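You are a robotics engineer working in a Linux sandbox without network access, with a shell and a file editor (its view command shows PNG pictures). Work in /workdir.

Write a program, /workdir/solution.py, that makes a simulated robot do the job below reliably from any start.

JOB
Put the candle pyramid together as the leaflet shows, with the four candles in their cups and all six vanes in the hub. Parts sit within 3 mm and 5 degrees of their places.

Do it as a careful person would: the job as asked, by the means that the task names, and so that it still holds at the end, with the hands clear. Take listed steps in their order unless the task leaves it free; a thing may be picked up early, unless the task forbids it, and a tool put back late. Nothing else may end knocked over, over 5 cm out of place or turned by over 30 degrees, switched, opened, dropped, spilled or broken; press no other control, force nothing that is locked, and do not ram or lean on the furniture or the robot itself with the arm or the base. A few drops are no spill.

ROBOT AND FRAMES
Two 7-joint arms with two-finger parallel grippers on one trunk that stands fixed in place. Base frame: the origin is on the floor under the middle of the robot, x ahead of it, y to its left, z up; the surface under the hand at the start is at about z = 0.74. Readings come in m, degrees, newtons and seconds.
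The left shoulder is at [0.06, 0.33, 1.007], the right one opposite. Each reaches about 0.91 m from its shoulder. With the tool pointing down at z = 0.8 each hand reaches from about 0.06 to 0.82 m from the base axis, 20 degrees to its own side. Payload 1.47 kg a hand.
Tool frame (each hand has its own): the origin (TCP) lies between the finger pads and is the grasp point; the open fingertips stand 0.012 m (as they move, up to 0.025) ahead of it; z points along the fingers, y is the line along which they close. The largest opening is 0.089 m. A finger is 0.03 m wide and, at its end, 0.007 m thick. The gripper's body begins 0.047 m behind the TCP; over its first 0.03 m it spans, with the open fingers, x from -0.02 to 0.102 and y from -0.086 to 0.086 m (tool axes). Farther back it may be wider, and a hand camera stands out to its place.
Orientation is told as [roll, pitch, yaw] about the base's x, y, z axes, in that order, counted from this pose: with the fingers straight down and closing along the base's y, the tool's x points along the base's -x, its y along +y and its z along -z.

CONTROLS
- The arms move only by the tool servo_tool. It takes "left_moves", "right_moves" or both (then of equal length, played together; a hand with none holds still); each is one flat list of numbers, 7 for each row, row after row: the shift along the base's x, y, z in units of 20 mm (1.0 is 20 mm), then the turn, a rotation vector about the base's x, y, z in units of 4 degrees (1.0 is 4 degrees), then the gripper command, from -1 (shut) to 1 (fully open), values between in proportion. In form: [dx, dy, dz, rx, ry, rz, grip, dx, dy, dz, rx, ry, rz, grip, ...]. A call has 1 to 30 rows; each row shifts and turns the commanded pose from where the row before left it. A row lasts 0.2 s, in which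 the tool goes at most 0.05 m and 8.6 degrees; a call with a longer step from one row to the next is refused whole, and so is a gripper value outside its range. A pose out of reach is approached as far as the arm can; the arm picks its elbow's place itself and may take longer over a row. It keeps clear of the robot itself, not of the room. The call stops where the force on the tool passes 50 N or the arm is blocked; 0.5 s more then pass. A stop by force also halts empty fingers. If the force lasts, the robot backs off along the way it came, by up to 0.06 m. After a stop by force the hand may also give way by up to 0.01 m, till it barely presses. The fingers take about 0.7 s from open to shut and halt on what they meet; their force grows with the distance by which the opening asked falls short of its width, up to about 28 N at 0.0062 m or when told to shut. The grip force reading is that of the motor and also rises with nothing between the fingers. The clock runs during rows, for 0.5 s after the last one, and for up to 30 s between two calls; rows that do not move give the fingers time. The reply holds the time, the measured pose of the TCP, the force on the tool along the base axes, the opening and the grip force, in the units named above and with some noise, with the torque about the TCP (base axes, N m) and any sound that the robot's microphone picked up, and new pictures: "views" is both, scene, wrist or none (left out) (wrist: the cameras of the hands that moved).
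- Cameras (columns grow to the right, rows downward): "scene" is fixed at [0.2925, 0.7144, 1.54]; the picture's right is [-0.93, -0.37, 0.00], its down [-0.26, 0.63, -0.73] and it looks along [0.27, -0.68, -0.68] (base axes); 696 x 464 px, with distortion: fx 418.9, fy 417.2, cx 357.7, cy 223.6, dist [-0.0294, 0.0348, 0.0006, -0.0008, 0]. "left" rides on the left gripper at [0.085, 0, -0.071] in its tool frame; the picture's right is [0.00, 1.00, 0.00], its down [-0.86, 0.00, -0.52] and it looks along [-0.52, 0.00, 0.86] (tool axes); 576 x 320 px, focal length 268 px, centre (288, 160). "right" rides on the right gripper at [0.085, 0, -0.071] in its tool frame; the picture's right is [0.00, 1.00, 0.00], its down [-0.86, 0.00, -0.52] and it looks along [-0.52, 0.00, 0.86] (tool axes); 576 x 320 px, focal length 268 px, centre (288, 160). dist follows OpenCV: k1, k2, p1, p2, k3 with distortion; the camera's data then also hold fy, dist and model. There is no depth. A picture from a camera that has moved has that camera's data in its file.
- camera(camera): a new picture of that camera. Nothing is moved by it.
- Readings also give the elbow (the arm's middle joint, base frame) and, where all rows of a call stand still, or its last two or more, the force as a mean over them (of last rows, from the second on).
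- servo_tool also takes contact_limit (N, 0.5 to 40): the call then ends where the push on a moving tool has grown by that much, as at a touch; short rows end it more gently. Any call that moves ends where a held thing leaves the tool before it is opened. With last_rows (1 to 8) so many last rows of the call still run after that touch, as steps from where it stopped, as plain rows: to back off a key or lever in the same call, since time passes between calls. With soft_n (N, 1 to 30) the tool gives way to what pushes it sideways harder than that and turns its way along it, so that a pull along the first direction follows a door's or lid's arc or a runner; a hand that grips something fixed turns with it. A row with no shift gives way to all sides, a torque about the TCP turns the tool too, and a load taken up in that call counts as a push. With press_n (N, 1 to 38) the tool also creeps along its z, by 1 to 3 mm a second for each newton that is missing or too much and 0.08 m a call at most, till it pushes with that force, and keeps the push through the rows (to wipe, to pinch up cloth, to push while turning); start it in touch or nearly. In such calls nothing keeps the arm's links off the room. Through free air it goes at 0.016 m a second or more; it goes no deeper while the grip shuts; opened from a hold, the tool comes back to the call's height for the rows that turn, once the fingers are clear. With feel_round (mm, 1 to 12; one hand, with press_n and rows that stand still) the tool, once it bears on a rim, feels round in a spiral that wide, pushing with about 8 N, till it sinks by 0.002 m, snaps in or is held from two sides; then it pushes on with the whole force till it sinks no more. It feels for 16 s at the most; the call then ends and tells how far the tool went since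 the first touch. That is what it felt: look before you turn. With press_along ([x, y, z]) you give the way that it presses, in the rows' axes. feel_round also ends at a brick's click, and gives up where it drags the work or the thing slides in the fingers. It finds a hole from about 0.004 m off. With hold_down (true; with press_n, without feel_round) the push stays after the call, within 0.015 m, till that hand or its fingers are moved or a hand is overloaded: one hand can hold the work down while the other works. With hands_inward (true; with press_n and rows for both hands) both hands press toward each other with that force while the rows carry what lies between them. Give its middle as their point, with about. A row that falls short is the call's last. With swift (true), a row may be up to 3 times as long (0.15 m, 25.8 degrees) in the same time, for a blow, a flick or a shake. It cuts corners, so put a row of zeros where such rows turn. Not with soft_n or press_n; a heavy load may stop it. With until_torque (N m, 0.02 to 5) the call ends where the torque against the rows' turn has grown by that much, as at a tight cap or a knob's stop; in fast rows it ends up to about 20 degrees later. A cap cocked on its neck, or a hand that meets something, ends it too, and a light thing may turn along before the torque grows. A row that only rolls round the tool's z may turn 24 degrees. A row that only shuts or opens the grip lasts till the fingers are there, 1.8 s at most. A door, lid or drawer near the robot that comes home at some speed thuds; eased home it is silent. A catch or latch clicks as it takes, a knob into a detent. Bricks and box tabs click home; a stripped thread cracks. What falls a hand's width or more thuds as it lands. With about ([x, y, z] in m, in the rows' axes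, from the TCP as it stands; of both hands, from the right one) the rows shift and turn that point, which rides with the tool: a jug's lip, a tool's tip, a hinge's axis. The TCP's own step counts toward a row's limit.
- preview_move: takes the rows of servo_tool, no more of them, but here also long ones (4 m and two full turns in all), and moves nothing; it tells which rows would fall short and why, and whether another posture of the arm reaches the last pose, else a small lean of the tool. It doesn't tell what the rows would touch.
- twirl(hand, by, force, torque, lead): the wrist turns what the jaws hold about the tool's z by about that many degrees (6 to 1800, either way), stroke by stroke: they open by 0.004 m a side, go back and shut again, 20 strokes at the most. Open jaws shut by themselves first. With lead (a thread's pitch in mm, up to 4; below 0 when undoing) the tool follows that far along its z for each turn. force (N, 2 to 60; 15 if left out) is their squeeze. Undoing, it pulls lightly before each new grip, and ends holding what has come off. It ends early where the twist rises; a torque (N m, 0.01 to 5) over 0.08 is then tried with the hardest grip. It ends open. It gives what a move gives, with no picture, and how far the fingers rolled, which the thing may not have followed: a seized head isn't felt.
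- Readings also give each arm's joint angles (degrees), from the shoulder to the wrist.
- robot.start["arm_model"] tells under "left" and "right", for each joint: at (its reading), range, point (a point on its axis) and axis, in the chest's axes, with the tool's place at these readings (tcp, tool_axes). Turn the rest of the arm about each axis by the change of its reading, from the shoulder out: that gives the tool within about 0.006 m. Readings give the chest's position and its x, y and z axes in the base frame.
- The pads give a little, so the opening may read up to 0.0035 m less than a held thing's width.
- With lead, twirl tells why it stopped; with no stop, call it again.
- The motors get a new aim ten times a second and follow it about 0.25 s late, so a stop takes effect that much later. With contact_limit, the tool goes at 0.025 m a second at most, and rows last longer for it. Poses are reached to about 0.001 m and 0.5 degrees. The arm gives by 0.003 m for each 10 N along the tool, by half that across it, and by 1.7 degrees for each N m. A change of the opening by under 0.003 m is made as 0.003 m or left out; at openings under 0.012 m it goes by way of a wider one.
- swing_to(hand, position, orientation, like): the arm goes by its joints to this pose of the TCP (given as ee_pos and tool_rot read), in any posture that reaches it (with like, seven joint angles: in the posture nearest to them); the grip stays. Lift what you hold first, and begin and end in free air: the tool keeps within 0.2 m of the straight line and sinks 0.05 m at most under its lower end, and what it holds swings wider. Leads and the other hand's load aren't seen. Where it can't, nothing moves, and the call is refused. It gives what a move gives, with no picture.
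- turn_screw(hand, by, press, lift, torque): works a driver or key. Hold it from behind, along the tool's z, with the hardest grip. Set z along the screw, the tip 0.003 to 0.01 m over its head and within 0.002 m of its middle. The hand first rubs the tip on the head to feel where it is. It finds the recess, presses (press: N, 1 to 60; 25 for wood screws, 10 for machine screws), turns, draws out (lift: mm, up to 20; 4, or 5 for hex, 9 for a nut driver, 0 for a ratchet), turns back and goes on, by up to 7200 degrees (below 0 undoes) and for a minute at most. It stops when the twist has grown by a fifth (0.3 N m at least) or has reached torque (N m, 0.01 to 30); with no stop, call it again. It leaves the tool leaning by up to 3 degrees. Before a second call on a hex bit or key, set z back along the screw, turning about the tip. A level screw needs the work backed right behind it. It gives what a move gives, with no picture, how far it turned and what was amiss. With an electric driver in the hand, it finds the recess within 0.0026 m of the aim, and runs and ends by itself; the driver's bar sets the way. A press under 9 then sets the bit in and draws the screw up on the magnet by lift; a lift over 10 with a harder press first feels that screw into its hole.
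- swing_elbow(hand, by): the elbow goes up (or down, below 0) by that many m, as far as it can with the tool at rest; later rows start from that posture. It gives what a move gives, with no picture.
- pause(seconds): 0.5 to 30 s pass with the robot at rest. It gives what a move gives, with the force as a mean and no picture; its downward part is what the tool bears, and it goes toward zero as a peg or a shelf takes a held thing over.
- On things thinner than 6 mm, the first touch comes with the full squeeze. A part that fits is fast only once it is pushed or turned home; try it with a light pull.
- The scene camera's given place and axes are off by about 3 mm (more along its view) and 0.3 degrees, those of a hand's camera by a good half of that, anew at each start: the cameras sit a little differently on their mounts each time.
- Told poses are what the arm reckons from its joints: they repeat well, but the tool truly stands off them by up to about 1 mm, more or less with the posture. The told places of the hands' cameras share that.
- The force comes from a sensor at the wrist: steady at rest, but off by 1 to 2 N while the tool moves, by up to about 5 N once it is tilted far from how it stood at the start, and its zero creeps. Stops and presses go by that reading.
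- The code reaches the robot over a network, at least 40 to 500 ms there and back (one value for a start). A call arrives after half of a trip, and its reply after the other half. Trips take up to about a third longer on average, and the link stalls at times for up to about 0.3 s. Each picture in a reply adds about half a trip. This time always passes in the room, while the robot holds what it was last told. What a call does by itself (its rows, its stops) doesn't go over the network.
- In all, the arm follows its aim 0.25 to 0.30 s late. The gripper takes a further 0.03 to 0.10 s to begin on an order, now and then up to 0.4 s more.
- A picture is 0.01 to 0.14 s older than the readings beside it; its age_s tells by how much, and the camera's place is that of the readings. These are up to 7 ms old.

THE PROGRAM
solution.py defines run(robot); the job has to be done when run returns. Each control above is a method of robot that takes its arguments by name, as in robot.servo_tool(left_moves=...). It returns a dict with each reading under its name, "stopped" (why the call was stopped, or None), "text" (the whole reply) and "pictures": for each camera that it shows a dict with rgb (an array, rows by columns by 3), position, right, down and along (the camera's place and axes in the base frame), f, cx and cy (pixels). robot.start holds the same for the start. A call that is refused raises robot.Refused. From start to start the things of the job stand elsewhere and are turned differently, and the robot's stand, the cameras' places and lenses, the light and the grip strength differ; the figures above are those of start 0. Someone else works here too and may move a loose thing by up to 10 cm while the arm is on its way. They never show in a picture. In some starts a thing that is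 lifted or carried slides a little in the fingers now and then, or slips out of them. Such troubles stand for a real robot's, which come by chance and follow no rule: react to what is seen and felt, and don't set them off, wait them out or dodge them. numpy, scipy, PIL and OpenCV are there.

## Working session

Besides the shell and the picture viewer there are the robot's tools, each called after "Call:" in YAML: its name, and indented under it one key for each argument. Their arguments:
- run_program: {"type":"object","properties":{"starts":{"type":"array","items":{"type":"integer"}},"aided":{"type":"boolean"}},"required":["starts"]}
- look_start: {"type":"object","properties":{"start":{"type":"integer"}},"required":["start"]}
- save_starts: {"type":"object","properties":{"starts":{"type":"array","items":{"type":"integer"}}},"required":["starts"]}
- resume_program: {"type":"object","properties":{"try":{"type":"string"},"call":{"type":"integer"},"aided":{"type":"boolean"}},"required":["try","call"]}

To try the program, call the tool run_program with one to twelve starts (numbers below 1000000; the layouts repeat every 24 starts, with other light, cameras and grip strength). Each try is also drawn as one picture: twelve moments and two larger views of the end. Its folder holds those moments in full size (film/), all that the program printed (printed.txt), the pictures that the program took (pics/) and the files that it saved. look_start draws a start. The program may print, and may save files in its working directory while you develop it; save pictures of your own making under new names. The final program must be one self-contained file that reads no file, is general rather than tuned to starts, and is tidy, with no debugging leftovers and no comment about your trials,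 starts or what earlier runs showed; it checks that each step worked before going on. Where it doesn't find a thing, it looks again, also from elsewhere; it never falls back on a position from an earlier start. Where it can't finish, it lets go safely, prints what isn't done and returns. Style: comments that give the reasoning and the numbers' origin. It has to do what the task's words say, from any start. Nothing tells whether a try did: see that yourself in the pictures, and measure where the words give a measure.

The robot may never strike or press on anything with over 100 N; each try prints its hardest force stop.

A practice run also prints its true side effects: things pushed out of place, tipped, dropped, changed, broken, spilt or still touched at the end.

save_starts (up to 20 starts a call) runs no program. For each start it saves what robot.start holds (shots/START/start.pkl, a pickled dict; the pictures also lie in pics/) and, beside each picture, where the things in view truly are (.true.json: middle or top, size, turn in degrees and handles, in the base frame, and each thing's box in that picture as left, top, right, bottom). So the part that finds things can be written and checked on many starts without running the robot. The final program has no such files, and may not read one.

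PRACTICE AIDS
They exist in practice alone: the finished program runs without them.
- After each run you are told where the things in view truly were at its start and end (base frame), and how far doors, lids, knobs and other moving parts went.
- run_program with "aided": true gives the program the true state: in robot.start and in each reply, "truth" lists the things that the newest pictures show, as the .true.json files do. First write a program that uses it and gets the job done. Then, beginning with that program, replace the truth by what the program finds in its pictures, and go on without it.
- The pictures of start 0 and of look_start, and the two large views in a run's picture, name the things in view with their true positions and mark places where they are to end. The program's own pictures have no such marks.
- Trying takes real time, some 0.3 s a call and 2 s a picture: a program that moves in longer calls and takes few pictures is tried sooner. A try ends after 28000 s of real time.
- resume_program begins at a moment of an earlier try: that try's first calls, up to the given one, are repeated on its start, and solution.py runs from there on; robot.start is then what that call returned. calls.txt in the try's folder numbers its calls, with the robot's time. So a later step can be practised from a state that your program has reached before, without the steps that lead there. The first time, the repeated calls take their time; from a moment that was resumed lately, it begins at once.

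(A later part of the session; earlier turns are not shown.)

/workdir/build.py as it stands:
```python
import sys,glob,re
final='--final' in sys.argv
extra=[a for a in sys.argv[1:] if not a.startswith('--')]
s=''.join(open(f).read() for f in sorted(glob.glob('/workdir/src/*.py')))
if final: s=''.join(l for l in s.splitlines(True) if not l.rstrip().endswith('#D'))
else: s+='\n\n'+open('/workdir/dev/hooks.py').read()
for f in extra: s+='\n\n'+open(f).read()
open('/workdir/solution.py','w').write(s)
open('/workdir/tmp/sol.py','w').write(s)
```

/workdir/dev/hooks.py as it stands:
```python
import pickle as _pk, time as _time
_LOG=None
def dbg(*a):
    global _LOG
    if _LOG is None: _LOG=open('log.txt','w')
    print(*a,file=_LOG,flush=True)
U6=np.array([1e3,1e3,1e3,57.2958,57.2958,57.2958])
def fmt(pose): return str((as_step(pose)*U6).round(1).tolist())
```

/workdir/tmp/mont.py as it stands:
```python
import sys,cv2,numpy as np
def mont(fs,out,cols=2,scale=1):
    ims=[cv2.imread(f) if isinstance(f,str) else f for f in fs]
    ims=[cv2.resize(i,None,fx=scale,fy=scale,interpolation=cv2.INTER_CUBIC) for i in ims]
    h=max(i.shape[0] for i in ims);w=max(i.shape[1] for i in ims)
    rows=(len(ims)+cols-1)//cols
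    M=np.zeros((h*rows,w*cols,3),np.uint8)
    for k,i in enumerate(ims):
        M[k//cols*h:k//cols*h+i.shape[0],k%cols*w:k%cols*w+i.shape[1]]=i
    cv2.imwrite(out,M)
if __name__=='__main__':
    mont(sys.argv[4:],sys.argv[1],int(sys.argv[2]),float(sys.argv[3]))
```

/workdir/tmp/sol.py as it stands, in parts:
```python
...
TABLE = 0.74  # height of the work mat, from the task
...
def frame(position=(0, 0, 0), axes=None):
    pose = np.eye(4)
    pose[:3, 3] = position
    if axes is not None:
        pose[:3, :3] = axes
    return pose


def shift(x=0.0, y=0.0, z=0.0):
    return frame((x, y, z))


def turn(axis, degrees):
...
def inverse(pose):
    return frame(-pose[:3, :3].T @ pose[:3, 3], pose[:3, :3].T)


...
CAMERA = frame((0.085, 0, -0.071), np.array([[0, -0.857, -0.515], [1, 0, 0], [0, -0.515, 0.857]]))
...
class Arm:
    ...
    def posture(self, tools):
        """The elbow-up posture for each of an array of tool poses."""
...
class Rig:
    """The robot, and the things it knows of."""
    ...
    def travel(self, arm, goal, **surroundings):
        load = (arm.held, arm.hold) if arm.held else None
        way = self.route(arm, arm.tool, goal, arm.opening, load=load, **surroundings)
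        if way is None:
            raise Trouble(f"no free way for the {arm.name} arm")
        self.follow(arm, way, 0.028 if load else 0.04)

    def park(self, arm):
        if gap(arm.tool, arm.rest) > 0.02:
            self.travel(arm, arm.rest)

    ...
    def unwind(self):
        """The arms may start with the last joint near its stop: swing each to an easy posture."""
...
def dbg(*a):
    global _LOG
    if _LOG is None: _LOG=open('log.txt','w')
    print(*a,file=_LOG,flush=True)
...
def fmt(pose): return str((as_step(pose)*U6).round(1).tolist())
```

```bash
cd /workdir && cat src/b_parts.py && cat src/c_vision.py
```

```text
# ---------------------------------------------------------------------------
# The kit. All measures (mm) were taken from close-up pictures of the parts.
# Each part's frame has z up along its axis and its origin at its foot.
# ---------------------------------------------------------------------------

SOCKETS = [(-78, 0), (78, 0)]
CUPS = [(-51.1, -65.35), (-51.1, 65.35), (51.1, -65.35), (51.1, 65.35)]
BASE_TOP, SOCKET_TOP, CUP_TOP, BEARING_TOP = 24, 41.3, 38, 47
SHAFT_LENGTH, DISC_TOP, COLLAR_TOP = 217, 30, 52
PILLAR_LENGTH, PILLAR_TENON = 159, 16
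HUB_TOP, SLOT_RADIUS = 21.7, 31.2
VANE_TENON = 15
BLADE = shift(z=12) @ turn("x", 28.3)  # the blade's plane in the vane's frame
RACK_TOP, RACK_SLOTS = 20, [(-13, y) for y in (-130, -78, -26, 26, 78, 130)]


def base_shape():
    shape = Shape().turned([(105, 0), (105, 17), (101, BASE_TOP)], edges=False)
    shape.ring(101, BASE_TOP).ring(105, 17)
    shape.turned([(7.8, BASE_TOP), (7.8, BEARING_TOP)]).ring(7.8, BEARING_TOP).ring(4.5, BEARING_TOP)
    for at in SOCKETS:
        shape.turned([(12.75, BASE_TOP), (12.75, SOCKET_TOP)], at)
        shape.ring(12.75, SOCKET_TOP, at).ring(5.2, SOCKET_TOP, at).ring(12.75, BASE_TOP, at)
    for at in CUPS:
        shape.turned([(9.3, BASE_TOP), (9.3, CUP_TOP)], at)
        shape.ring(9.3, CUP_TOP, at).ring(8.2, CUP_TOP, at).ring(15.65, 24.8, at)
    return shape


def turntable_shape():
    shape = Shape().turned([(1.5, 0), (3, 2), (3, 24)])
    shape.turned([(52, 24), (52, DISC_TOP)]).ring(52, 24).ring(52, DISC_TOP)
    shape.turned([(9, DISC_TOP), (9, COLLAR_TOP)]).ring(9, DISC_TOP).ring(9, COLLAR_TOP)
    shape.turned([(3, COLLAR_TOP), (3, SHAFT_LENGTH - 2), (1.5, SHAFT_LENGTH)])
    return shape.ring(1.5, SHAFT_LENGTH)


def tree_shape():
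    shape = Shape(1.5).ring(3.7, 75)
    for profile in ([(24, 0), (24, 9.5), (16.5, 19.8)], [(20, 19.8), (20, 29), (13.5, 38.7)],
                    [(16, 38.7), (16, 47), (11, 56.6)], [(12, 56.6), (12, 65.5), (6.3, 75)]):
        shape.turned(profile).ring(*profile[0])
    return shape


def pillar_shape():
    shape = Shape(1.5).turned([(7, 41), (7.8, 62), (7.8, 97), (7, 118)])
    for end in (lambda z: z, lambda z: PILLAR_LENGTH - z):
        for profile in ([(2.8, 0), (4.9, 4), (4.9, PILLAR_TENON)], [(9, PILLAR_TENON), (9, 31), (7, 34)],
                        [(7, 34), (9, 37.5), (7, 41)]):
            shape.turned(sorted(((r, end(z)) for r, z in profile), key=lambda point: point[1]))
        shape.ring(2.8, end(0)).ring(9, end(PILLAR_TENON)).ring(4.9, end(PILLAR_TENON)).ring(9, end(37.5))
    return shape


def bar_shape():
    shape = Shape().box((-94, 94), (-11.8, 11.8), (0, 14))
    for z in (0, 14):
        shape.ring(3.3, z).ring(5.3, z, SOCKETS[0]).ring(5.3, z, SOCKETS[1])
    return shape


def candle_shape():
    shape = Shape(1.2).turned([(5, 0), (7, 2), (7, 63), (2, 70)]).ring(7, 2)
    return shape.turned([(0.6, 70), (0.6, 75)], edges=False)


def hub_shape():
    shape = Shape(1.5).turned([(46, 0), (46, HUB_TOP)]).ring(46, 0).ring(46, HUB_TOP)
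    shape.turned([(8, HUB_TOP), (9.8, 33), (9.8, 42), (5.2, 50)]).ring(8, HUB_TOP).ring(5.2, 50)
    slot = [(SLOT_RADIUS + x, y, HUB_TOP) for x, y in ((-6.1, -4.1), (6.1, -4.1), (6.1, 4.1), (-6.1, 4.1))]
    for angle in range(0, 360, 60):
        shape.line(carry(turn("z", angle), slot), closed=True)
    return shape


def vane_shape():
    """The origin is where the tenon leaves the block; x runs out along the blade."""
    shape = Shape(1.5).box((-7.9, 8.9), (-6, 6), (0, 18)).box((8.9, 30.3), (-2.6, 2.6), (10, 16))
    shape.box((-6, 6), (-4, 4), (2 - VANE_TENON, 0)).box((-4.5, 4.5), (-2.5, 2.5), (-VANE_TENON, -13), False)
    half = [(20.2, 9.2), (94.2, 23.3), (100, 19.7), (104, 4.3)]
    outline = half + [(x, -y) for x, y in reversed(half)]
    faces = [carry(BLADE, [(x, y, z) for x, y in outline]) for z in (-1, 1)]
    return shape.solid(np.vstack(faces)).line(faces[0], closed=True).line(faces[1], closed=True)


def rack_shape():
    """The slotted strip; x is the way that the blades of the vanes in it point."""
    shape = Shape(3).box((-30, 17), (-158, 158), (0, RACK_TOP))
    for x, y in RACK_SLOTS:
        corners = [(x + dx, y + dy, RACK_TOP) for dx, dy in ((-6, -4), (6, -4), (6, 4), (-6, 4))]
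        shape.line(corners, closed=True)
    return shape


LEAFLET_FACE = turn("y", 24)  # it leans back from its lower edge
LEAFLET_WIDTH, LEAFLET_HEIGHT = 380, 290


def leaflet_shape():
    """The leaflet with its stand; the origin is the middle of its lower edge, x points behind it."""
    face = carry(LEAFLET_FACE, [(0, y * LEAFLET_WIDTH / 2, z * LEAFLET_HEIGHT)
                                for y, z in ((-1, 0), (1, 0), (1, 1), (-1, 1))])
    return Shape(6).solid(np.vstack([face, face[2:] * (1, 1, 0)])).line(face, closed=True)


SHAPES = {"base": base_shape(), "turntable": turntable_shape(), "tree": tree_shape(),
          "pillar": pillar_shape(), "bar": bar_shape(), "candle": candle_shape(), "hub": hub_shape(),
          "vane": vane_shape(), "rack": rack_shape(), "leaflet": leaflet_shape()}


@dataclass(eq=False)
class Part:
    kind: str
    pose: np.ndarray
    placed: bool = False

    @property
    def shape(self):
        return SHAPES[self.kind]

    @property
    def middle(self):
        corners = self.shape.corners
        return carry(self.pose, (corners.min(axis=0) + corners.max(axis=0)) / 2)


# ---------------------------------------------------------------------------
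# The gripper, as measured in pictures from the other hand (tool axes, mm).
# ---------------------------------------------------------------------------

FULL_OPENING = 0.0888
CAMERA = frame((0.085, 0, -0.071), np.array([[0, -0.857, -0.515], [1, 0, 0], [0, -0.515, 0.857]]))


def fingertip(opening):
    """How far the tips stand ahead of the TCP: the fingers swing on links 60 mm long."""
    return 0.025 - 0.06 + np.sqrt(0.06 ** 2 - ((opening - 0.014) / 2) ** 2)


@functools.lru_cache(maxsize=None)
def finger_shadow(opening):
    """What the fingers and their links hide from the hand's own camera."""
    shape, half, tip = Shape(), opening / MM / 2 + 0.3, fingertip(opening) / MM
    for side in (-1, 1):
        shape.box((-16, 16.5), (side * half, side * (half + 8)), (tip - 47, tip + 1), False)
        shape.box((-9, 9), (side * half, side * (half + 14.5)), (tip - 47, tip - 10), False)
        shape.box((-18, 19), (side * (half + 3), side * (half + 45)), (tip - 90, tip - 33), False)
    return shape


def finger_outline(opening):
    """The edges of the wide-open fingers that stand against the background."""
    shape, half, tip = Shape(1.0), opening / MM / 2, fingertip(opening) / MM
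    for side in (-1, 1):
        shape.line([(15, side * (half + 7.57), tip - z) for z in (3, 13)])
        shape.line([(14, side * (half + y), tip - 0.4) for y in (3, 6.5)])
        shape.line([(x, side * (half + 0.42), tip - 0.7) for x in (-11, 11)])
        shape.line([(-15.4, side * (half + 0.42), tip - z) for z in (4, 26)])
    return shape


@functools.lru_cache(maxsize=None)
def hand_spheres(opening):
    """Spheres that fill the hand: rows of x, y, z, radius and the room to be kept round them."""
    half, tip = opening / MM / 2, fingertip(opening) / MM
    rows = []

    def add(xs, ys, zs, radius, room):
        rows.extend((x, y, z, radius, room) for x, y, z in itertools.product(xs, ys, zs))

    def both(y):
        return -y, y

    add((-11.5, -4, 4, 11.5), both(half + 3.5), [tip - z for z in (3.5, 11, 20, 31, 42)], 3.5, 1)
    add((-4, 4), both(half + 9), (tip - 17, tip - 27), 4.5, 1)
    add((-7, 7), both(half + 12), [tip - 42], 10, 3)
    add([0], both(half + 27), [tip - 58], 11, 4)
    add([0], both(half + 38), [tip - 73], 11, 4)
    add((-11, 11), (-38, -13, 13, 38), [-59], 12, 4)
    add([0], (-24, 0, 24), (-76, -100), 27, 4)
    add([0], (-15, 15), [-128], 35, 5)
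    add([0], [0], (-160, -195, -230), 40, 8)
    add([-45], (-8, 8), (-93, -111), 15, 6)  # the box on its back
    add([88], [0], [-82], 24, 6)  # the camera and its strut
    add([62], [0], [-105], 10, 6)
    add([45], [0], [-118], 10, 6)
    return np.array(rows) * MM


# ---------------------------------------------------------------------------
# Pictures, and fitting a shape's edges to them.
# ---------------------------------------------------------------------------

class View:
    """A hand camera's picture, with where the camera and its own fingers stood."""

    def __init__(self, picture, mount, tool, opening):
        axes = np.column_stack([picture["right"], picture["down"], picture["along"]])
        self.told = frame(picture["position"], Rotation.from_matrix(axes).as_matrix())
        self.pose = self.told @ mount
        self.tool, self.opening = tool, opening
        self.focal = picture["f"]
        self.centre = np.array([picture["cx"], picture["cy"]]) - 0.5  # as an array index
        self.rgb = np.asarray(picture["rgb"], np.float32)
        self.size = np.array(self.rgb.shape[1::-1])

    @property
    def eye(self):
        return self.pose[:3, 3]

    def project(self, points):
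        local = (points - self.eye) @ self.pose[:3, :3]
        return self.centre + self.focal * local[..., :2] / np.maximum(local[..., 2:], 1e-3)

    def covers(self, pixels, border=2):
        return np.all((pixels >= border) & (pixels <= self.size - 1 - border), axis=-1)

    def onto(self, pixels, height):
        """Where the sight lines of these pixels meet the level plane at this height."""
        flat = (np.asarray(pixels, float) - self.centre) / self.focal
        sight = np.concatenate([flat, np.ones_like(flat[..., :1])], axis=-1) @ self.pose[:3, :3].T
        return self.eye + sight * (height - self.eye[2]) / np.minimum(sight[..., 2:], -1e-3)

    def sees(self, points, blockers, fingers=True):
        """Which points lie in the picture with no (shape, pose) and no finger in front of them."""
        seen = self.covers(self.project(points))
        own = [(finger_shadow(round(self.opening, 3)), self.tool)] if fingers else []
        for shape, pose in own + list(blockers):
            back = inverse(pose)
            seen[seen] = ~shape.hides(carry(back, points[seen]), carry(back, self.eye))
        return seen

    def edges_of(self, shape, pose, blockers, fingers=True):
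        """The shape's visible edge points and directions, in its own frame."""
        points, tangents = shape.contour(carry(inverse(pose), self.eye))
        seen = self.sees(carry(pose, points), [(shape, pose), *blockers], fingers)
        return points[seen], tangents[seen]

    def steps_across(self, pixels, normals, reach):
        """Colour steps along each normal: their offsets in pixels and how likely each is an edge."""
        offsets = np.arange(-reach - 2, reach + 2.1, 0.5)
        along = normals[:, ::-1] * (1, -1)
        profile = 0
        for aside in (-1, 0, 1):  # averaging along the edge calms the grain
            at = ((pixels + aside * along)[:, None] + offsets[:, None] * normals[:, None]).astype(np.float32)
            profile = profile + cv2.remap(self.rgb, at[..., 0], at[..., 1], cv2.INTER_CUBIC,
                                          borderMode=cv2.BORDER_REPLICATE) / 3
        slope = np.linalg.norm(ndimage.gaussian_filter1d(profile, 1.2, axis=1, order=1, mode="nearest"), axis=2) * 2
        before, here, after = slope[:, :-2], slope[:, 1:-1], slope[:, 2:]
        peak = (here > before) & (here >= after)
        places = offsets[1:-1] + 0.25 * (before - after) / np.minimum(before - 2 * here + after, -1e-9) * peak
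        # Grain stays under about 6 grey levels a pixel. Sharpening puts weaker
        # echoes up to 2.5 pixels beside a true edge.
        strongest = ndimage.maximum_filter1d(slope, 11, axis=1)[:, 1:-1]
        return places, peak * here ** 2 / (here ** 2 + 6.0 ** 2) * here / (strongest + 1e-9)


def image_normals(view, pose, points, tangents):
    pixels = view.project(carry(pose, points))
    along = unit(view.project(carry(pose, points + tangents * 1e-4)) - pixels)
    return pixels, along[:, ::-1] * (1, -1)


@dataclass
class Fit:
    pose: np.ndarray
    support: float  # share of the visible model edges that the pictures show
    count: int  # number of visible model edge points


def fit_pose(shape, pose, views, sigma, blockers=(), reach=5, prior=None, fingers=True):
    """Move a shape until its edges lie on the pictures' edges.

    `sigma` is how far it may be from `prior` (by default its starting pose), in
    its own axes, and `reach` how many pixels away an edge is looked for. Each
    model point is drawn to the nearby colour steps, within a width that shrinks.
    """
    prior = pose if prior is None else prior
    support, count = 0.0, 0
    for first, last in ((reach / 2, 1.0), (1.2, 0.6), (0.7, 0.45)):
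        rows, places, weights = [], [], []
        for view in views:
            points, tangents = view.edges_of(shape, pose, blockers, fingers)
            if len(points):
                pixels, normals = image_normals(view, pose, points, tangents)
                moved = [view.project(carry(pose @ nudge(step), points)) - pixels for step in np.eye(6) * 1e-5]
                rows.append(np.einsum("knd,nd->nk", np.array(moved), normals) / 1e-5)
                found = view.steps_across(pixels, normals, np.ceil(2 * first))
                places.append(found[0])
                weights.append(found[1])
        if not rows:
            return Fit(pose, 0.0, 0)
        rows, places, weights = np.vstack(rows) * sigma, np.vstack(places), np.vstack(weights)
        strayed, step = as_step(inverse(prior) @ pose) / sigma, np.zeros(6)
        for width in np.geomspace(max(first, last), last, 10):
            pull = weights * np.exp(-0.5 * ((places - (rows @ step)[:, None]) / width) ** 2)
            total = pull.sum(axis=1)
            target = (pull * places).sum(axis=1) / (total + 1e-9)
            # Neighbouring points share their errors, so each counts as a one-pixel measure.
            trust = total / (total + 0.15) / max(width, 1.0) ** 2
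            step = np.linalg.solve((rows.T * trust) @ rows + np.eye(6), (rows.T * trust) @ target - strayed)
        pose = pose @ nudge(step * sigma)
        close = np.abs(places - (rows @ step)[:, None]) < 0.8
        support, count = float(np.mean((weights * close).max(axis=1))), len(rows)
    return Fit(pose, support, count)
```

```bash
cd /workdir && cat src/e_motion.py; cat tmp/util.py; cat tmp/ba.py
```

```text
# ---------------------------------------------------------------------------
# The arms: what they can reach, what they would touch, and moving them.
# ---------------------------------------------------------------------------

# Link measures, read from robot.start["arm_model"].
UPPER_ARM, FOREARM, FOREARM_BEND = 0.2977, 0.3512, np.radians(12.75)
WRIST_OFFSET, WRIST_TO_TCP = 0.076, 0.2468
# Near its end stop (175) the last joint makes the arm throw its elbow about.
ROLL_LIMIT = 155
TOOL_DOWN = turn("x", 180)  # fingers down, camera towards +x
READING_ZERO = np.diag([-1.0, 1.0, -1.0])  # the tool's axes where its angles read zero


class Trouble(Exception):
    """A step didn't work out; the caller tries it another way or gives up."""


@dataclass
class Posture:
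    strain: np.ndarray  # 0 for an easy posture, over 1 where it can't be reached
    roll: np.ndarray  # angle of the last joint
    elbow: np.ndarray
    wrist: np.ndarray


class Arm:
    def __init__(self, name, start):
        self.name = name
        self.side = 1 if name == "left" else -1
        chest = frame(start["chest position"], np.array(start["chest axes"]).T)
        self.shoulder = carry(chest, start["arm_model"][name]["point"][0])
        self.mount = np.eye(4)  # from the camera's told pose to its true one
        self.grip_command = 1.0
        self.held = None  # the part in the fingers ...
        self.hold = None  # ... and its pose in the tool's frame
        self.read(start)
        # It waits beside the mat, where the other arm never needs to go.
        self.rest = frame(self.shoulder + (0.25, 0.2 * self.side, 0.09)) @ turn("z", 40 * self.side) @ TOOL_DOWN

    def read(self, reply):
        angles = reply[f"{self.name}_tool_rot"]
        self.tool = frame(reply[f"{self.name}_ee_pos"],
                          Rotation.from_euler("xyz", angles, degrees=True).as_matrix() @ READING_ZERO)
        self.opening = reply[f"{self.name}_gripper_width"]
        self.force = np.array(reply[f"{self.name}_wrist_force"])
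        self.joints = reply[f"{self.name}_joint angles"]
        self.elbow = np.array(reply[f"{self.name}_elbow"])
        if self.held:
            self.held.pose = self.tool @ self.hold

    def posture(self, tools):
        """The elbow-up posture for each of an array of tool poses."""
        def across(v, axis):
            return unit(v - np.sum(v * axis, axis=-1, keepdims=True) * axis)

        tool_x, tool_z = tools[:, :3, 0], tools[:, :3, 2]
        flange = tools[:, :3, 3] - WRIST_TO_TCP * tool_z
        offset = across(flange - self.shoulder, tool_z)
        # The wrist's sideways offset lies in the plane of forearm and tool, so iterate.
        for _ in range(12):
            wrist = flange - WRIST_OFFSET * offset
            span = np.linalg.norm(wrist - self.shoulder, axis=1, keepdims=True)
            line = (wrist - self.shoulder) / span
            along = np.clip((UPPER_ARM ** 2 - FOREARM ** 2 + span ** 2) / (2 * span), -UPPER_ARM, UPPER_ARM)
            above = across(UP, line)
            elbow = self.shoulder + along * line + np.sqrt(UPPER_ARM ** 2 - along ** 2) * above
            link = unit(wrist - elbow)
            axis = np.cos(FOREARM_BEND) * link + np.sin(FOREARM_BEND) * np.cross(np.cross(above, line), link)
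            previous, offset = offset, unit(offset + across(axis, tool_z))
        roll = np.degrees(np.arctan2(np.sum(np.cross(offset, tool_x) * tool_z, axis=1),
                                     np.sum(offset * tool_x, axis=1)))
        bend = angle_between(axis, tool_z)
        out = np.hypot(*(wrist - self.shoulder)[:, :2].T)
        strain = np.max([(span[:, 0] - 0.56) / (UPPER_ARM + FOREARM - 0.006 - 0.56),  # stretched out
                         (0.22 - out) / 0.08,  # folded over the shoulder
                         (np.abs(roll) - 110) / (ROLL_LIMIT - 110),
                         (35 - bend) / 20, (bend - 120) / 30,  # the wrist straight or doubled up
                         (offset[:, 2] * -1 - 0.5) / 0.3,  # the wrist flipped over
                         angle_between(previous, offset) / 1.0,
                         np.zeros(len(tools))], axis=0)
        return Posture(strain, roll, elbow, wrist)

    def spheres(self, tools, opening, posture):
        """Centres of the spheres that fill hand and arm for each pose, their radii and room."""
        hand = hand_spheres(round(opening, 3))
        centres = np.einsum("nij,kj->nki", tools[:, :3, :3], hand[:, :3]) + tools[:, None, :3, 3]
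        flange = tools[:, :3, 3] - WRIST_TO_TCP * tools[:, :3, 2]
        links = [flange] + [posture.wrist + share * (posture.elbow - posture.wrist) for share in np.linspace(0, 1, 6)]
        links += [(posture.elbow + self.shoulder) / 2]
        radii = [0.048, 0.07] + [0.06] * 6
        return (np.concatenate([centres, np.stack(links, axis=1)], axis=1),
                np.r_[hand[:, 3], radii], np.r_[hand[:, 4], [0.015] * len(links)])


@functools.lru_cache(maxsize=None)
def part_spheres(kind):
    """Small spheres over a part's surface, for checking where it is carried."""
    shape = SHAPES[kind]
    points = np.vstack([shape.corners, shape.points, shape.walls[:, :3]])
    return points[np.unique(np.round(points / 0.014), axis=0, return_index=True)[1]]


def glide(start, end, extra_turns=0, step=0.012, degrees=3.0):
    """Poses on the straight way from start to end. The turn is split into one about the
    vertical and a tip, so that what is upright at both ends stays upright."""
    x, y, z, w = Rotation.from_matrix(end[:3, :3] @ start[:3, :3].T).as_quat(canonical=True)
    about_vertical = np.degrees(2 * np.arctan2(z, w))
    tip = as_step(turn("z", -about_vertical) @ frame(axes=end[:3, :3] @ start[:3, :3].T))[3:]
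    about_vertical += 360 * extra_turns
    count = int(max(gap(start, end) / step, np.hypot(about_vertical, np.degrees(np.linalg.norm(tip))) / degrees)) + 1
    shares = np.arange(1, count + 1)[:, None] / count
    poses = np.tile(np.eye(4), (count, 1, 1))
    poses[:, :3, 3] = start[:3, 3] + shares * (end[:3, 3] - start[:3, 3])
    turns = Rotation.from_rotvec(shares * UP * about_vertical, degrees=True) * Rotation.from_rotvec(shares * tip)
    poses[:, :3, :3] = turns.as_matrix() @ start[:3, :3]
    return poses


class Rig:
    """The robot, and the things it knows of."""

    def __init__(self, robot):
        self.robot = robot
        self.arms = [Arm(name, robot.start) for name in ("right", "left")]
        self.parts = []

    def other(self, arm):
        return self.arms[1 - self.arms.index(arm)]

    def all_of(self, kind, placed=None):
        return [part for part in self.parts if part.kind == kind and placed in (None, part.placed)]

    def one(self, kind):
        return self.all_of(kind)[0]

    def blockers(self, *apart_from):
        return [(part.shape, part.pose) for part in self.parts if part not in apart_from]

    # --- What a pose would cost -------------------------------------------

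    def room(self, arm, tools, opening, ignore=(), load=None, other_tool=None, posture=None):
        """The least spare room (m) of hand and arm at each pose; below zero is too close.

        `load` is a carried part with its pose in the tool. The other arm is taken
        where it stands, or at `other_tool` (a pose and an opening).
        """
        centres, radii, keep = arm.spheres(tools, opening, posture or arm.posture(tools))
        # Only the fingers go lower than the wooden holders, which are under 30 mm high.
        floor = TABLE + np.where(radii > 0.011, 0.028, 0.0)
        if load:
            points = carry(load[1], part_spheres(load[0].kind))
            carried = np.einsum("nij,kj->nki", tools[:, :3, :3], points) + tools[:, None, :3, 3]
            centres = np.concatenate([centres, carried], axis=1)
            radii, keep = np.r_[radii, np.full(len(points), 0.004)], np.r_[keep, np.full(len(points), 0.002)]
            floor = np.r_[floor, np.full(len(points), TABLE)]
            ignore = (*ignore, load[0])
        need = radii + keep
        spare = np.minimum((centres[..., 2] - floor - need).min(axis=1), 0.03)
        flat, within = centres.reshape(-1, 3), np.tile(need + 0.03, len(tools))
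        for part in self.parts:
            if part not in ignore:
                distance = part.shape.distance(carry(inverse(part.pose), flat), within)
                spare = np.minimum(spare, (distance.reshape(len(tools), -1) - need).min(axis=1))
        other = self.other(arm)
        other_pose, other_opening = other_tool or (other.tool, other.opening)
        theirs, their_radii, their_keep = other.spheres(other_pose[None], other_opening, other.posture(other_pose[None]))
        apart = cdist(flat, theirs[0]) - (their_radii + their_keep)
        return np.minimum(spare, (apart.min(axis=1).reshape(len(tools), -1) - need).min(axis=1))

    def cost(self, arm, tools, opening, **surroundings):
        """A price for each pose: infinite where it is out of reach or too close to something."""
        posture = arm.posture(tools)
        price = np.full(len(tools), np.inf)
        fit = posture.strain < 1
        if fit.any():
            spare = self.room(arm, tools[fit], opening, **surroundings)
            price[fit] = np.where(spare > 0, 2 * posture.strain[fit] ** 2 + 2 * np.exp(-np.abs(spare) / 0.005), np.inf)
        return price

    def route(self, arm, start, goal, opening, **surroundings):
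        """Poses that lead from start to goal through free air, or None."""
        ends = np.array([start, goal])
        posture = arm.posture(ends)
        # Near its ends a way may be as tight or as stretched as they are themselves.
        strain_allowed = max(1.0, posture.strain.max() + 0.03)
        end_room = np.minimum(self.room(arm, ends, opening, **surroundings), 0.012) - 0.002

        def passable(poses):
            along = arm.posture(poses)
            if along.strain.max() > strain_allowed or np.abs(np.diff(along.roll)).max(initial=0) > 40:
                return False
            from_ends = np.linalg.norm(poses[:, None, :3, 3] - ends[:, :3, 3], axis=2)
            wanted = np.minimum((end_room + 0.15 * np.maximum(from_ends - 0.02, 0)).min(axis=1), 0.02)
            return bool(np.all(self.room(arm, poses, opening, posture=along, **surroundings) >= wanted))

        def exits(pose):
            """Poses that are reached from this one by a short straight move, up or back to the shoulder."""
            inward = unit((arm.shoulder - pose[:3, 3]) * (1, 1, 0))
            found = [(0.0, pose, [])]
            for back, rise, pull in itertools.product((0, 0.06), (0, 0.05, 0.11, 0.18, 0.26, 0.34), (0, 0.09, 0.2)):
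                stops = [pose, pose @ shift(z=-back)]
                stops.append(frame(UP * rise / 2) @ stops[-1])
                stops.append(frame(UP * rise / 2 + inward * pull) @ stops[-1])
                way = np.concatenate([glide(a, b) for a, b in zip(stops, stops[1:])])
                if back + rise + pull and stops[-1][2, 3] < 1.32 and passable(way):
                    found.append((back + rise + pull, stops[-1], [pose, *way]))
            return found

        def crossing(a, b):
            for extra_turns in (0, 1, -1):
                way = glide(a, b, extra_turns)
                if passable(np.concatenate([[a], way])):
                    return list(way)
            return None

        direct = crossing(start, goal)
        if direct:
            return direct
        pairs = sorted(itertools.product(exits(start), exits(goal)),
                       key=lambda pair: pair[0][0] + pair[1][0] + gap(pair[0][1], pair[1][1]))
        for (_, a, out), (_, b, back_in) in pairs[1:40] + pairs[40::5]:
            way = crossing(a, b)
            if way:
                return out + way + back_in[::-1]
        # Failing that, go by an easy pose in front of the shoulder.
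        for x, y, z in ((0.38, 0, 0.15), (0.36, -0.15, 0.22), (0.32, 0.15, 0.2)):
            via = frame(arm.shoulder + (x, y * arm.side, z)) @ TOOL_DOWN
            halves = []
            for pose in (start, goal):
                ways = ((out, crossing(a, via)) for _, a, out in sorted(exits(pose), key=lambda found: found[0]))
                halves.append(next(([pose] + out + way for out, way in ways if way), None))
            if all(halves):
                return halves[0] + halves[1][::-1]
        return None

    # --- Commands -----------------------------------------------------------

    def note(self, reply):
        for arm in self.arms:
            arm.read(reply)
        return reply

    def send(self, arm, poses, **options):
        """Run through these poses, one row each. Returns why the robot stopped, if it did."""
        for first in range(0, len(poses), 30):
            rows, previous = [], arm.tool
            for pose in poses[first:first + 30]:
                turned = Rotation.from_matrix(pose[:3, :3] @ previous[:3, :3].T).as_rotvec(degrees=True)
                rows += [*(pose[:3, 3] - previous[:3, 3]) / 0.02, *turned / 4, arm.grip_command]
                previous = pose
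            reply = self.note(self.robot.servo_tool(**{f"{arm.name}_moves": [float(x) for x in rows]}, **options))
            if reply["stopped"]:
                return reply["stopped"]
        return None

    def follow(self, arm, poses, speed=0.036):
        """Move along closely spaced poses at up to `speed` (m a row), easing in and out."""
        poses = np.array([arm.tool, *poses])
        turns = Rotation.from_matrix(poses[:, :3, :3])
        steps = np.maximum(np.linalg.norm(np.diff(poses[:, :3, 3], axis=0), axis=1) / speed,
                           np.degrees((turns[1:] * turns[:-1].inv()).magnitude()) / 7)
        progress = np.r_[0, np.cumsum(steps + 1e-6)]
        count = int(np.ceil(progress[-1])) + 2
        pace = np.minimum(np.minimum(np.arange(count) + 1, count - np.arange(count) - 0.5) / 2.2, 1)
        marks = np.minimum(np.cumsum(pace) / pace.sum(), 1) * progress[-1]
        rows = [frame([np.interp(mark, progress, poses[:, k, 3]) for k in range(3)], axes)
                for mark, axes in zip(marks, Slerp(progress, turns)(marks).as_matrix())]
        stopped = self.send(arm, rows + [poses[-1]])
        if stopped or gap(arm.tool, poses[-1]) > 0.006:
            raise Trouble(f"the {arm.name} arm didn't get where it was sent ({stopped or 'it fell short'})")

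    def straight(self, arm, goal, speed=0.012):
        self.follow(arm, glide(arm.tool, goal), speed)

    def feel(self, arm, goal, limit=4.0, step=0.001):
        """Creep straight to the goal, but stop at a touch. The stop comes a row late, and
        each millimetre adds about 3 N, hence the short rows. Tells whether it touched."""
        return bool(self.send(arm, glide(arm.tool, goal, step=step, degrees=1), contact_limit=limit))

    def travel(self, arm, goal, **surroundings):
        load = (arm.held, arm.hold) if arm.held else None
        way = self.route(arm, arm.tool, goal, arm.opening, load=load, **surroundings)
        if way is None:
            raise Trouble(f"no free way for the {arm.name} arm")
        self.follow(arm, way, 0.028 if load else 0.04)

    def park(self, arm):
        if gap(arm.tool, arm.rest) > 0.02:
            self.travel(arm, arm.rest)

    def set_opening(self, arm, opening):
        arm.grip_command = float(np.clip(2 * opening / FULL_OPENING - 1, -1, 1))
        self.send(arm, [arm.tool] * 3)

    def unwind(self):
        """The arms may start with the last joint near its stop: swing each to an easy posture."""
        for arm in self.arms:
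            # A swing may sink by 0.05 m, and the leaflet reaches to 0.27 m over the mat.
            self.straight(arm, shift(z=max(0, TABLE + 0.38 - arm.tool[2, 3])) @ arm.tool, 0.03)
        for arm in sorted(self.arms, key=lambda arm: -arm.side * arm.tool[1, 3]):
            goal = shift(z=0.04) @ arm.rest
            angles = Rotation.from_matrix(goal[:3, :3] @ READING_ZERO).as_euler("xyz", degrees=True)
            self.note(self.robot.swing_to(hand=arm.name, position=goal[:3, 3].tolist(), orientation=angles.tolist(),
                                          like=[-40, -35, 0, 125, 0, 90, 0]))

    def snap(self, arm):
        picture = self.robot.camera(camera=arm.name)["pictures"][arm.name]
        return View(picture, arm.mount, arm.tool, arm.opening)
import numpy as np,cv2,pickle,sys
sys.path.insert(0,'/workdir/tmp')
from lib0 import *
from mont import mont
def proj(pic,P):
    d=np.atleast_2d(P)-pic['position'];z=d@pic['along']
    return np.stack([pic['cx']+pic['f']*(d@pic['right'])/z,pic['cy']+pic['f']*(d@pic['down'])/z],1)
def rect(pic,o,u,v,ur,vr,s=4,step=10):
    """picture resampled on the plane o+a*u+b*v (mm), with a grid"""
    a,b=np.meshgrid(np.arange(ur[0],ur[1],1/s),np.arange(vr[1],vr[0],-1/s))
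    P=np.array(o)+a.reshape(-1,1)*np.array(u)/1000+b.reshape(-1,1)*np.array(v)/1000
    uv=proj(pic,P).astype(np.float32).reshape(*a.shape,2)-0.5
    im=cv2.remap(pic['rgb'][:,:,::-1].copy(),uv[...,0],uv[...,1],cv2.INTER_CUBIC)
    g=im.copy()
    for x in range(int(np.ceil(ur[0]/step))*step,int(ur[1]),step):
        X=int((x-ur[0])*s);cv2.line(g,(X,0),(X,g.shape[0]),(255,255,0),1);cv2.putText(im,str(x),(X+1,10),0,0.33,(0,255,255),1);cv2.putText(g,str(x),(X+1,10),0,0.33,(0,255,255),1)
    for y in range(int(np.ceil(vr[0]/step))*step,int(vr[1]),step):
        Y=int((vr[1]-y)*s);cv2.line(g,(0,Y),(g.shape[1],Y),(255,255,0),1);cv2.putText(im,str(y),(0,Y-1),0,0.33,(0,255,255),1);cv2.putText(g,str(y),(0,Y-1),0,0.33,(0,255,255),1)
    return cv2.addWeighted(im,0.7,g,0.3,0)
def hcat(ims,out):
    H=max(i.shape[0] for i in ims);M=np.zeros((H,sum(i.shape[1]+4 for i in ims),3),np.uint8);x=0
    for i in ims: M[:i.shape[0],x:x+i.shape[1]]=i;x+=i.shape[1]+4
    if out: cv2.imwrite(out,M)
    return M
def vcat(ims,out):
    M=hcat([i.transpose(1,0,2) for i in ims],None).transpose(1,0,2).copy()
    if out: cv2.imwrite(out,M)
    return M
exec(open('tmp/meas.py').read())
from scipy.optimize import least_squares
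F=pickle.load(open('tmp/fit1.pkl','rb'));base=mk('base',F['base'][0])
U=np.array([1e3,1e3,1e3,57.3,57.3,57.3]);MO={}
for run,(x,y,a) in {'runs/008_start3':(.448,-.117,41),'runs/008_start4':(.417,-.061,11),'runs/008_start19':(.47,-.042,4)}.items():
  MO[run]={}
  for h in ('left','right'):
    V=views_of(run,'base',h);B0=shift(x,y,.74)@turn('z',a)
    fits=[fit_pose(base,B0,[v],spread(4,.6),reach=12) for v in V]
    fits=[fit_pose(base,f.pose,[v],spread(4,1),reach=3) for v,f in zip(V,fits)]
    def res(p):
        D=nudge(p[:6]/U);B=B0@nudge(np.array([p[6],p[7],p[9],0,0,p[8]])/U)
        return np.r_[np.concatenate([as_step(inverse(B)@v.told@D@inverse(v.told)@f.pose)*U/[.3,.3,.3,.1,.1,.06] for v,f in zip(V,fits)]),p[9]/.05,p[3:6]/.3]
    r=least_squares(res,np.zeros(10),loss='soft_l1')
    print(run[-7:],h,r.x.round(2),'rms',(res(r.x)[:-4].reshape(-1,6).std(0)*[.3,.3,.3,.1,.1,.06]).round(2),'sup %.2f'%min(f.support for f in fits))
    MO[run][h]=nudge(r.x[:6]/U)
    print('      true in tool',(as_step(inverse(V[0].tool)@V[0].told@MO[run][h])*U).round(2))
pickle.dump(MO,open('tmp/mounts.pkl','wb'))
```

View /workdir/start0/pics/000_scene.png

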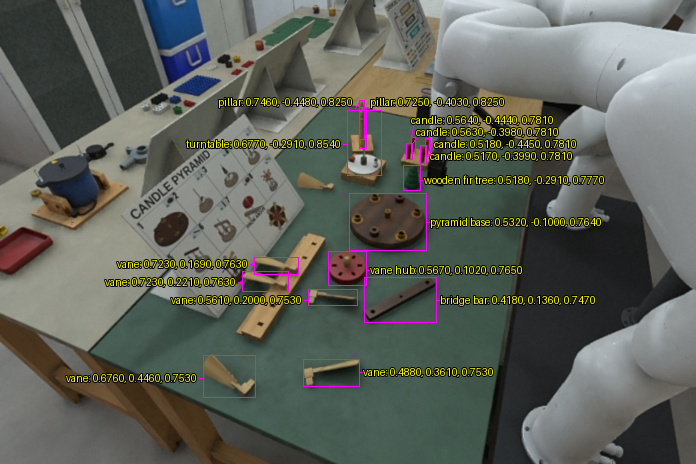

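```bash
cd /workdir && ls tmp runs start0/pics && cat tmp/tab.py tmp/mont.py && cat shots/0/pics/*scene*.true.json | head -80; cat tmp/meas.py
```

```text
runs:
002_start1
004_start0
005_start1
006_start0
007_start0
008_start19
008_start3
008_start4

start0/pics:
000_left.json
000_left.png
000_right.json
000_right.png
000_scene.json
000_scene.png

tmp:
ba.py
fit1.pkl
fitv.pkl
kin.py
lib0.py
m1.png
m2.png
meas.py
mont.py
mount0.pkl
mounts.pkl
shapes_p.py
sol.py
t_kin.py
tab.py
util.py
import json,glob,pickle
for s in range(24):
    T={}
    for c in ['scene','left','right']:
        for t in json.load(open(f'shots/{s}/pics/000_{c}.true.json'))['things']:
            T[(t['name'],tuple(t['centre']))]=t
    print('== start',s)
    line=[]
    for k in sorted(T):
        t=T[k]
        if t['name']=='candle': 
            line.append('c(%.3f,%.3f,%.3f,t%d)'%(*t['centre'],t['tilt']));continue
        line.append('%s(%.3f,%.3f,%.3f y%d t%d)'%(t['name'].split()[-1],*t['centre'],t['yaw'],t['tilt']))
    print(' '.join(line))
import collections
S=collections.defaultdict(set)
for f in glob.glob('shots/*/pics/*.true.json'):
    for t in json.load(open(f))['things']:
        S[t['name']].add((tuple(t['size']),tuple(sorted(t.keys()))))
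for k,v in S.items(): print(k,v)
import sys,cv2,numpy as np
def mont(fs,out,cols=2,scale=1):
    ims=[cv2.imread(f) if isinstance(f,str) else f for f in fs]
    ims=[cv2.resize(i,None,fx=scale,fy=scale,interpolation=cv2.INTER_CUBIC) for i in ims]
    h=max(i.shape[0] for i in ims);w=max(i.shape[1] for i in ims)
    rows=(len(ims)+cols-1)//cols
    M=np.zeros((h*rows,w*cols,3),np.uint8)
    for k,i in enumerate(ims):
        M[k//cols*h:k//cols*h+i.shape[0],k%cols*w:k%cols*w+i.shape[1]]=i
    cv2.imwrite(out,M)
if __name__=='__main__':
    mont(sys.argv[4:],sys.argv[1],int(sys.argv[2]),float(sys.argv[3]))
{"time_s": 0.0, "things": [{"name": "pyramid base", "centre": [0.532, -0.1, 0.764], "size": [0.21, 0.21, 0.047], "yaw": -97.0, "tilt": 0, "foot_top_z": [0.74, 0.787], "box": [349, 193, 426, 250]}, {"name": "turntable", "centre": [0.677, -0.291, 0.854], "size": [0.104, 0.104, 0.217], "yaw": -89.0, "tilt": 0, "foot_top_z": [0.746, 0.963], "box": [347, 110, 381, 175]}, {"name": "wooden fir tree", "centre": [0.518, -0.291, 0.777], "size": [0.048, 0.048, 0.075], "yaw": 148.0, "tilt": 0, "foot_top_z": [0.74, 0.815], "box": [403, 165, 420, 190]}, {"name": "pillar", "centre": [0.725, -0.403, 0.825], "size": [0.018, 0.018, 0.159], "yaw": -65.0, "tilt": 0, "foot_top_z": [0.746, 0.905], "box": [359, 107, 366, 148]}, {"name": "pillar", "centre": [0.746, -0.448, 0.825], "size": [0.018, 0.018, 0.159], "yaw": -65.0, "tilt": 0, "foot_top_z": [0.746, 0.905], "box": [359, 100, 364, 139]}, {"name": "bridge bar", "centre": [0.418, 0.136, 0.747], "size": [0.188, 0.024, 0.014], "yaw": 54.0, "tilt": 0, "foot_top_z": [0.74, 0.754], "box": [364, 277, 436, 322]}, {"name": "candle", "centre": [0.517, -0.399, 0.781], "size": [0.014, 0.014, 0.07], "yaw": -89.0, "tilt": 0, "foot_top_z": [0.746, 0.816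], "box": [420, 145, 426, 163]}, {"name": "candle", "centre": [0.563, -0.398, 0.781], "size": [0.014, 0.014, 0.07], "yaw": -89.0, "tilt": 0, "foot_top_z": [0.746, 0.816], "box": [406, 143, 412, 159]}, {"name": "candle", "centre": [0.518, -0.445, 0.781], "size": [0.014, 0.014, 0.07], "yaw": -89.0, "tilt": 0, "foot_top_z": [0.746, 0.816], "box": [425, 138, 430, 155]}, {"name": "candle", "centre": [0.564, -0.444, 0.781], "size": [0.014, 0.014, 0.07], "yaw": -89.0, "tilt": 0, "foot_top_z": [0.746, 0.816], "box": [411, 137, 415, 153]}, {"name": "vane hub", "centre": [0.567, 0.102, 0.765], "size": [0.092, 0.092, 0.05], "yaw": -98.0, "tilt": 0, "foot_top_z": [0.74, 0.79], "box": [328, 251, 366, 285]}, {"name": "vane", "centre": [0.676, 0.446, 0.753], "size": [0.111, 0.041, 0.039], "yaw": -10.0, "tilt": 80, "foot_top_z": [0.723, 0.782], "box": [203, 355, 255, 397]}, {"name": "vane", "centre": [0.561, 0.2, 0.753], "size": [0.111, 0.041, 0.039], "yaw": -171.0, "tilt": 80, "foot_top_z": [0.723, 0.782], "box": [308, 289, 357, 305]}, {"name": "vane", "centre": [0.723, 0.221, 0.763], "size": [0.111, 0.041, 0.039], "yaw": 0.0, "tilt": 3, "foot_top_z": [0.741, 0.786], "box": [242, 271, 288, 291]}, {"name": "vane", "centre": [0.723, 0.169, 0.763], "size": [0.111, 0.041, 0.039], "yaw": 0.0, "tilt": 3, "foot_top_z": [0.741, 0.786], "box": [254, 257, 298, 274]}, {"name": "vane", "centre": [0.488, 0.361, 0.753], "size": [0.111, 0.041, 0.039], "yaw": -148.0, "tilt": 80, "foot_top_z": [0.723, 0.782], "box": [303, 359, 359, 386]}]}import sys;sys.path.insert(0,'/workdir/tmp')
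from util import *
for f in ['src/a_geometry.py','src/c_vision.py','tmp/shapes_p.py']: exec(open('/workdir/'+f).read())
def views_of(run,tag,h=None,mount=None):
    out=[]
    for t,pic,st,_ in pickle.load(open(run+'/log.pkl','rb')):
        if t!=tag: continue
        hh=min(('left','right'),key=lambda k:np.linalg.norm(pic['position']-(np.array(st[k+'_ee_pos'])+tool_R(st[k+'_tool_rot'])@CAM_P)))
        if h and hh!=h: continue
        out.append(View(pic,np.eye(4) if mount is None else mount[hh],frame(st[hh+'_ee_pos'],tool_R(st[hh+'_tool_rot'])),st[hh+'_gripper_width']));out[-1].hand=hh
    return out
def overlay(view,items,s=4,margin=12,fingers=True,box=None,blockers=()):
    px=np.vstack([view.project(carry(p,view.edges_of(sh,p,blockers,fingers)[0])) for sh,p in items])
    if box is None:
        if not len(px): return np.zeros((10,10,3),np.uint8)
        lo=np.maximum(px.min(0)-margin,0).astype(int);hi=np.minimum(px.max(0)+margin,view.size).astype(int)
    else: lo,hi=np.array(box[:2]),np.array(box[2:])
    im=cv2.resize(np.ascontiguousarray(view.rgb[lo[1]:hi[1],lo[0]:hi[0],::-1]).astype(np.uint8),None,fx=s,fy=s,interpolation=cv2.INTER_CUBIC)
    for u,v in (px-lo+0.5)*s-0.5: cv2.circle(im,(int(u*16),int(v*16)),16,(255,255,0),-1,cv2.LINE_AA,4)
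    return im
def fit_shape(name,p,views,poses,free,psig=2.0,pose_sig=spread(3,1),sched=(3,2,1.5,1,1,0.7,0.6,0.5),maker=None,fingers=True):
    """every view has its own pose"""
    maker=maker or (lambda q,v:mk(name,q))
    p=dict(p);p0=dict(p);poses=[x.copy() for x in poses];pri=[x.copy() for x in poses];nf=len(free);n=nf+6*len(views)
    for width in sched:
        H=np.eye(n);g=np.zeros(n);g[:nf]=-np.array([p[k]-p0[k] for k in free])/psig;sup=[]
        cache={}
        for i,v in enumerate(views):
            key=round(v.opening,4) if name=='fingers' else 0
            if key not in cache: cache[key]=(maker(p,v),[maker({**p,k:p[k]+1e-4},v) for k in free])
            s,alts=cache[key]
            e=carry(inverse(poses[i]),v.eye);X,T=s.contour(e);seen=v.sees(carry(poses[i],X),[(s,poses[i])],fingers)
            px,N=image_normals(v,poses[i],X[seen],T[seen]);J=np.zeros((len(px),n))
            for j,a in enumerate(alts):
                Xa=a.contour(e)[0]
                if len(Xa)==len(X): J[:,j]=((v.project(carry(poses[i],Xa[seen]))-px)*N).sum(1)/1e-4*psig
            for j in range(6): J[:,nf+6*i+j]=((v.project(carry(poses[i]@nudge(np.eye(6)[j]*1e-5),X[seen]))-px)*N).sum(1)/1e-5*pose_sig[j]
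            pl,w=v.steps_across(px,N,np.ceil(2*width));pull=w*np.exp(-.5*(pl/width)**2);tot=pull.sum(1);tg=(pull*pl).sum(1)/(tot+1e-9);tr=tot/(tot+.15)/max(width,.5)**2
            H+=(J.T*tr)@J;g+=(J.T*tr)@tg;g[nf+6*i:nf+6*i+6]-=as_step(inverse(pri[i])@poses[i])/pose_sig
            sup.append(np.mean((w*(abs(pl)<.8)).max(1)))
        d=np.linalg.solve(H,g)
        for j,k in enumerate(free): p[k]+=d[j]*psig
        for i in range(len(views)): poses[i]=poses[i]@nudge(d[nf+6*i:nf+6*i+6]*pose_sig)
    sd=np.sqrt(np.diag(np.linalg.inv(H)))[:nf]*psig
    print(name,' '.join('%s=%.2f(%.2f)'%(k,p[k],s) for k,s in zip(free,sd)),'support',np.round(sup,2))
    return p,poses
```

```bash
cd /workdir && ls dev && cat > dev/collect.py <<'EOF'
LOOK_DOWN = frame(axes=np.array([[0, -1, 0], [-1, 0, 0], [0, 0, -1.0]]))
def looking(target, distance, azimuth, lean):
    return frame(target) @ turn("z", azimuth) @ turn("y", -lean) @ LOOK_DOWN @ shift(z=-distance) @ inverse(CAMERA)

SURVEY=[(0.52,0.42,0.45,0,-12),(0.80,0.42,0.47,0,15),(0.78,0.10,0.47,-15,15),(0.52,0.08,0.45,-20,-12)]
def run(robot):
    rig=Rig(robot);log=[]
    rig.unwind()
    for arm in rig.arms: dbg(arm.name,arm.joints,fmt(arm.tool),arm.elbow)
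    for arm in rig.arms:
        for x,y,d,az,lean in SURVEY:
            goal=looking((x,y*arm.side,TABLE),d,az*arm.side,lean)
            t=_time.process_time()
            rig.travel(arm,goal)
            dbg(arm.name,'err',fmt(inverse(goal)@arm.tool),arm.joints,'cpu %.2f'%(_time.process_time()-t))
            r=robot.camera(camera=arm.name)
            log.append(dict(hand=arm.name,pic=r['pictures'][arm.name],tool=arm.tool,opening=arm.opening,truth=r.get('truth')))
        rig.park(arm)
    _pk.dump(dict(views=log,start={k:v for k,v in robot.start.items()}),open('log.pkl','wb'))
    print('t',robot.pause(seconds=0.5)['time'])
EOF
python3 build.py dev/collect.py && cd tmp && python3 - <<'EOF'
from sol import *
import pickle
st=pickle.load(open('../shots/0/start.pkl','rb'))
class R: start=st
rig=Rig(R)
for arm in rig.arms:
    print(arm.rest[:3,3],arm.posture(arm.rest[None]))
    for x,y,d,az,lean in SURVEY:
        g=looking((x,y*arm.side,TABLE),d,az*arm.side,lean)
        p=arm.posture(g[None]);print(g[:3,3].round(3),(g@CAMERA)[:3,3].round(3),p.strain.round(2),p.roll.round())
EOF
```

```text
hooks.py
[ 0.309934 -0.529912  1.097   ] Posture(strain=array([0.]), roll=array([1.34019175]), elbow=array([[-0.01998542, -0.26597647,  1.28655397]]), wrist=array([[ 0.25058797, -0.48243518,  1.3438    ]]))
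[ 0.556 -0.42   1.085] [ 0.614 -0.42   1.18 ] [0.] [-14.]
[ 0.67  -0.42   1.084] [ 0.678 -0.42   1.194] [0.9] [-26.]
[ 0.655 -0.134  1.084] [ 0.663 -0.131  1.194] [0.98] [11.]
[ 0.554 -0.068  1.085] [ 0.608 -0.048  1.18 ] [0.] [10.]
[0.310066 0.530088 1.097   ] Posture(strain=array([0.]), roll=array([-1.34019175]), elbow=array([[-0.01985342,  0.26615247,  1.28655397]]), wrist=array([[0.25071997, 0.48261118, 1.3438    ]]))
[0.556 0.42  1.085] [0.614 0.42  1.18 ] [0.] [14.]
[0.67  0.42  1.084] [0.678 0.42  1.194] [0.9] [26.]
[0.655 0.134 1.084] [0.663 0.131 1.194] [0.98] [-11.]
[0.554 0.068 1.085] [0.608 0.048 1.18 ] [0.] [-10.]
```

```bash
cd /workdir && sed -i 's/^SURVEY=.*/SURVEY=[(0.52,0.42,0.45,0,-12),(0.76,0.42,0.46,0,3),(0.75,0.12,0.46,-15,3),(0.52,0.08,0.45,-20,-12)]/' dev/collect.py && python3 build.py dev/collect.py && cd tmp && python3 - <<'EOF'
from sol import *
import pickle
st=pickle.load(open('../shots/0/start.pkl','rb'))
print(st['arm_model']['left']['range'])
class R: start=st
rig=Rig(R)
for arm in rig.arms[:1]:
    for x,y,d,az,lean in SURVEY:
        g=looking((x,y*arm.side,TABLE),d,az*arm.side,lean)
        p=arm.posture(g[None]);print(g[:3,3].round(3),(g@CAMERA)[:3,3].round(3),p.strain.round(2),p.roll.round())
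EOF
```

```text
[[-175.0, 175.0], [-116.0, 118.0], [-175.0, 175.0], [-3.0, 181.0], [-175.0, 175.0], [-95.0, 178.0], [-175.0, 175.0]]
[ 0.556 -0.42   1.085] [ 0.614 -0.42   1.18 ] [0.] [-14.]
[ 0.705 -0.42   1.093] [ 0.736 -0.42   1.199] [0.] [-14.]
[ 0.697 -0.134  1.093] [ 0.727 -0.126  1.199] [0.] [4.]
[ 0.554 -0.068  1.085] [ 0.608 -0.048  1.18 ] [0.] [10.]
```

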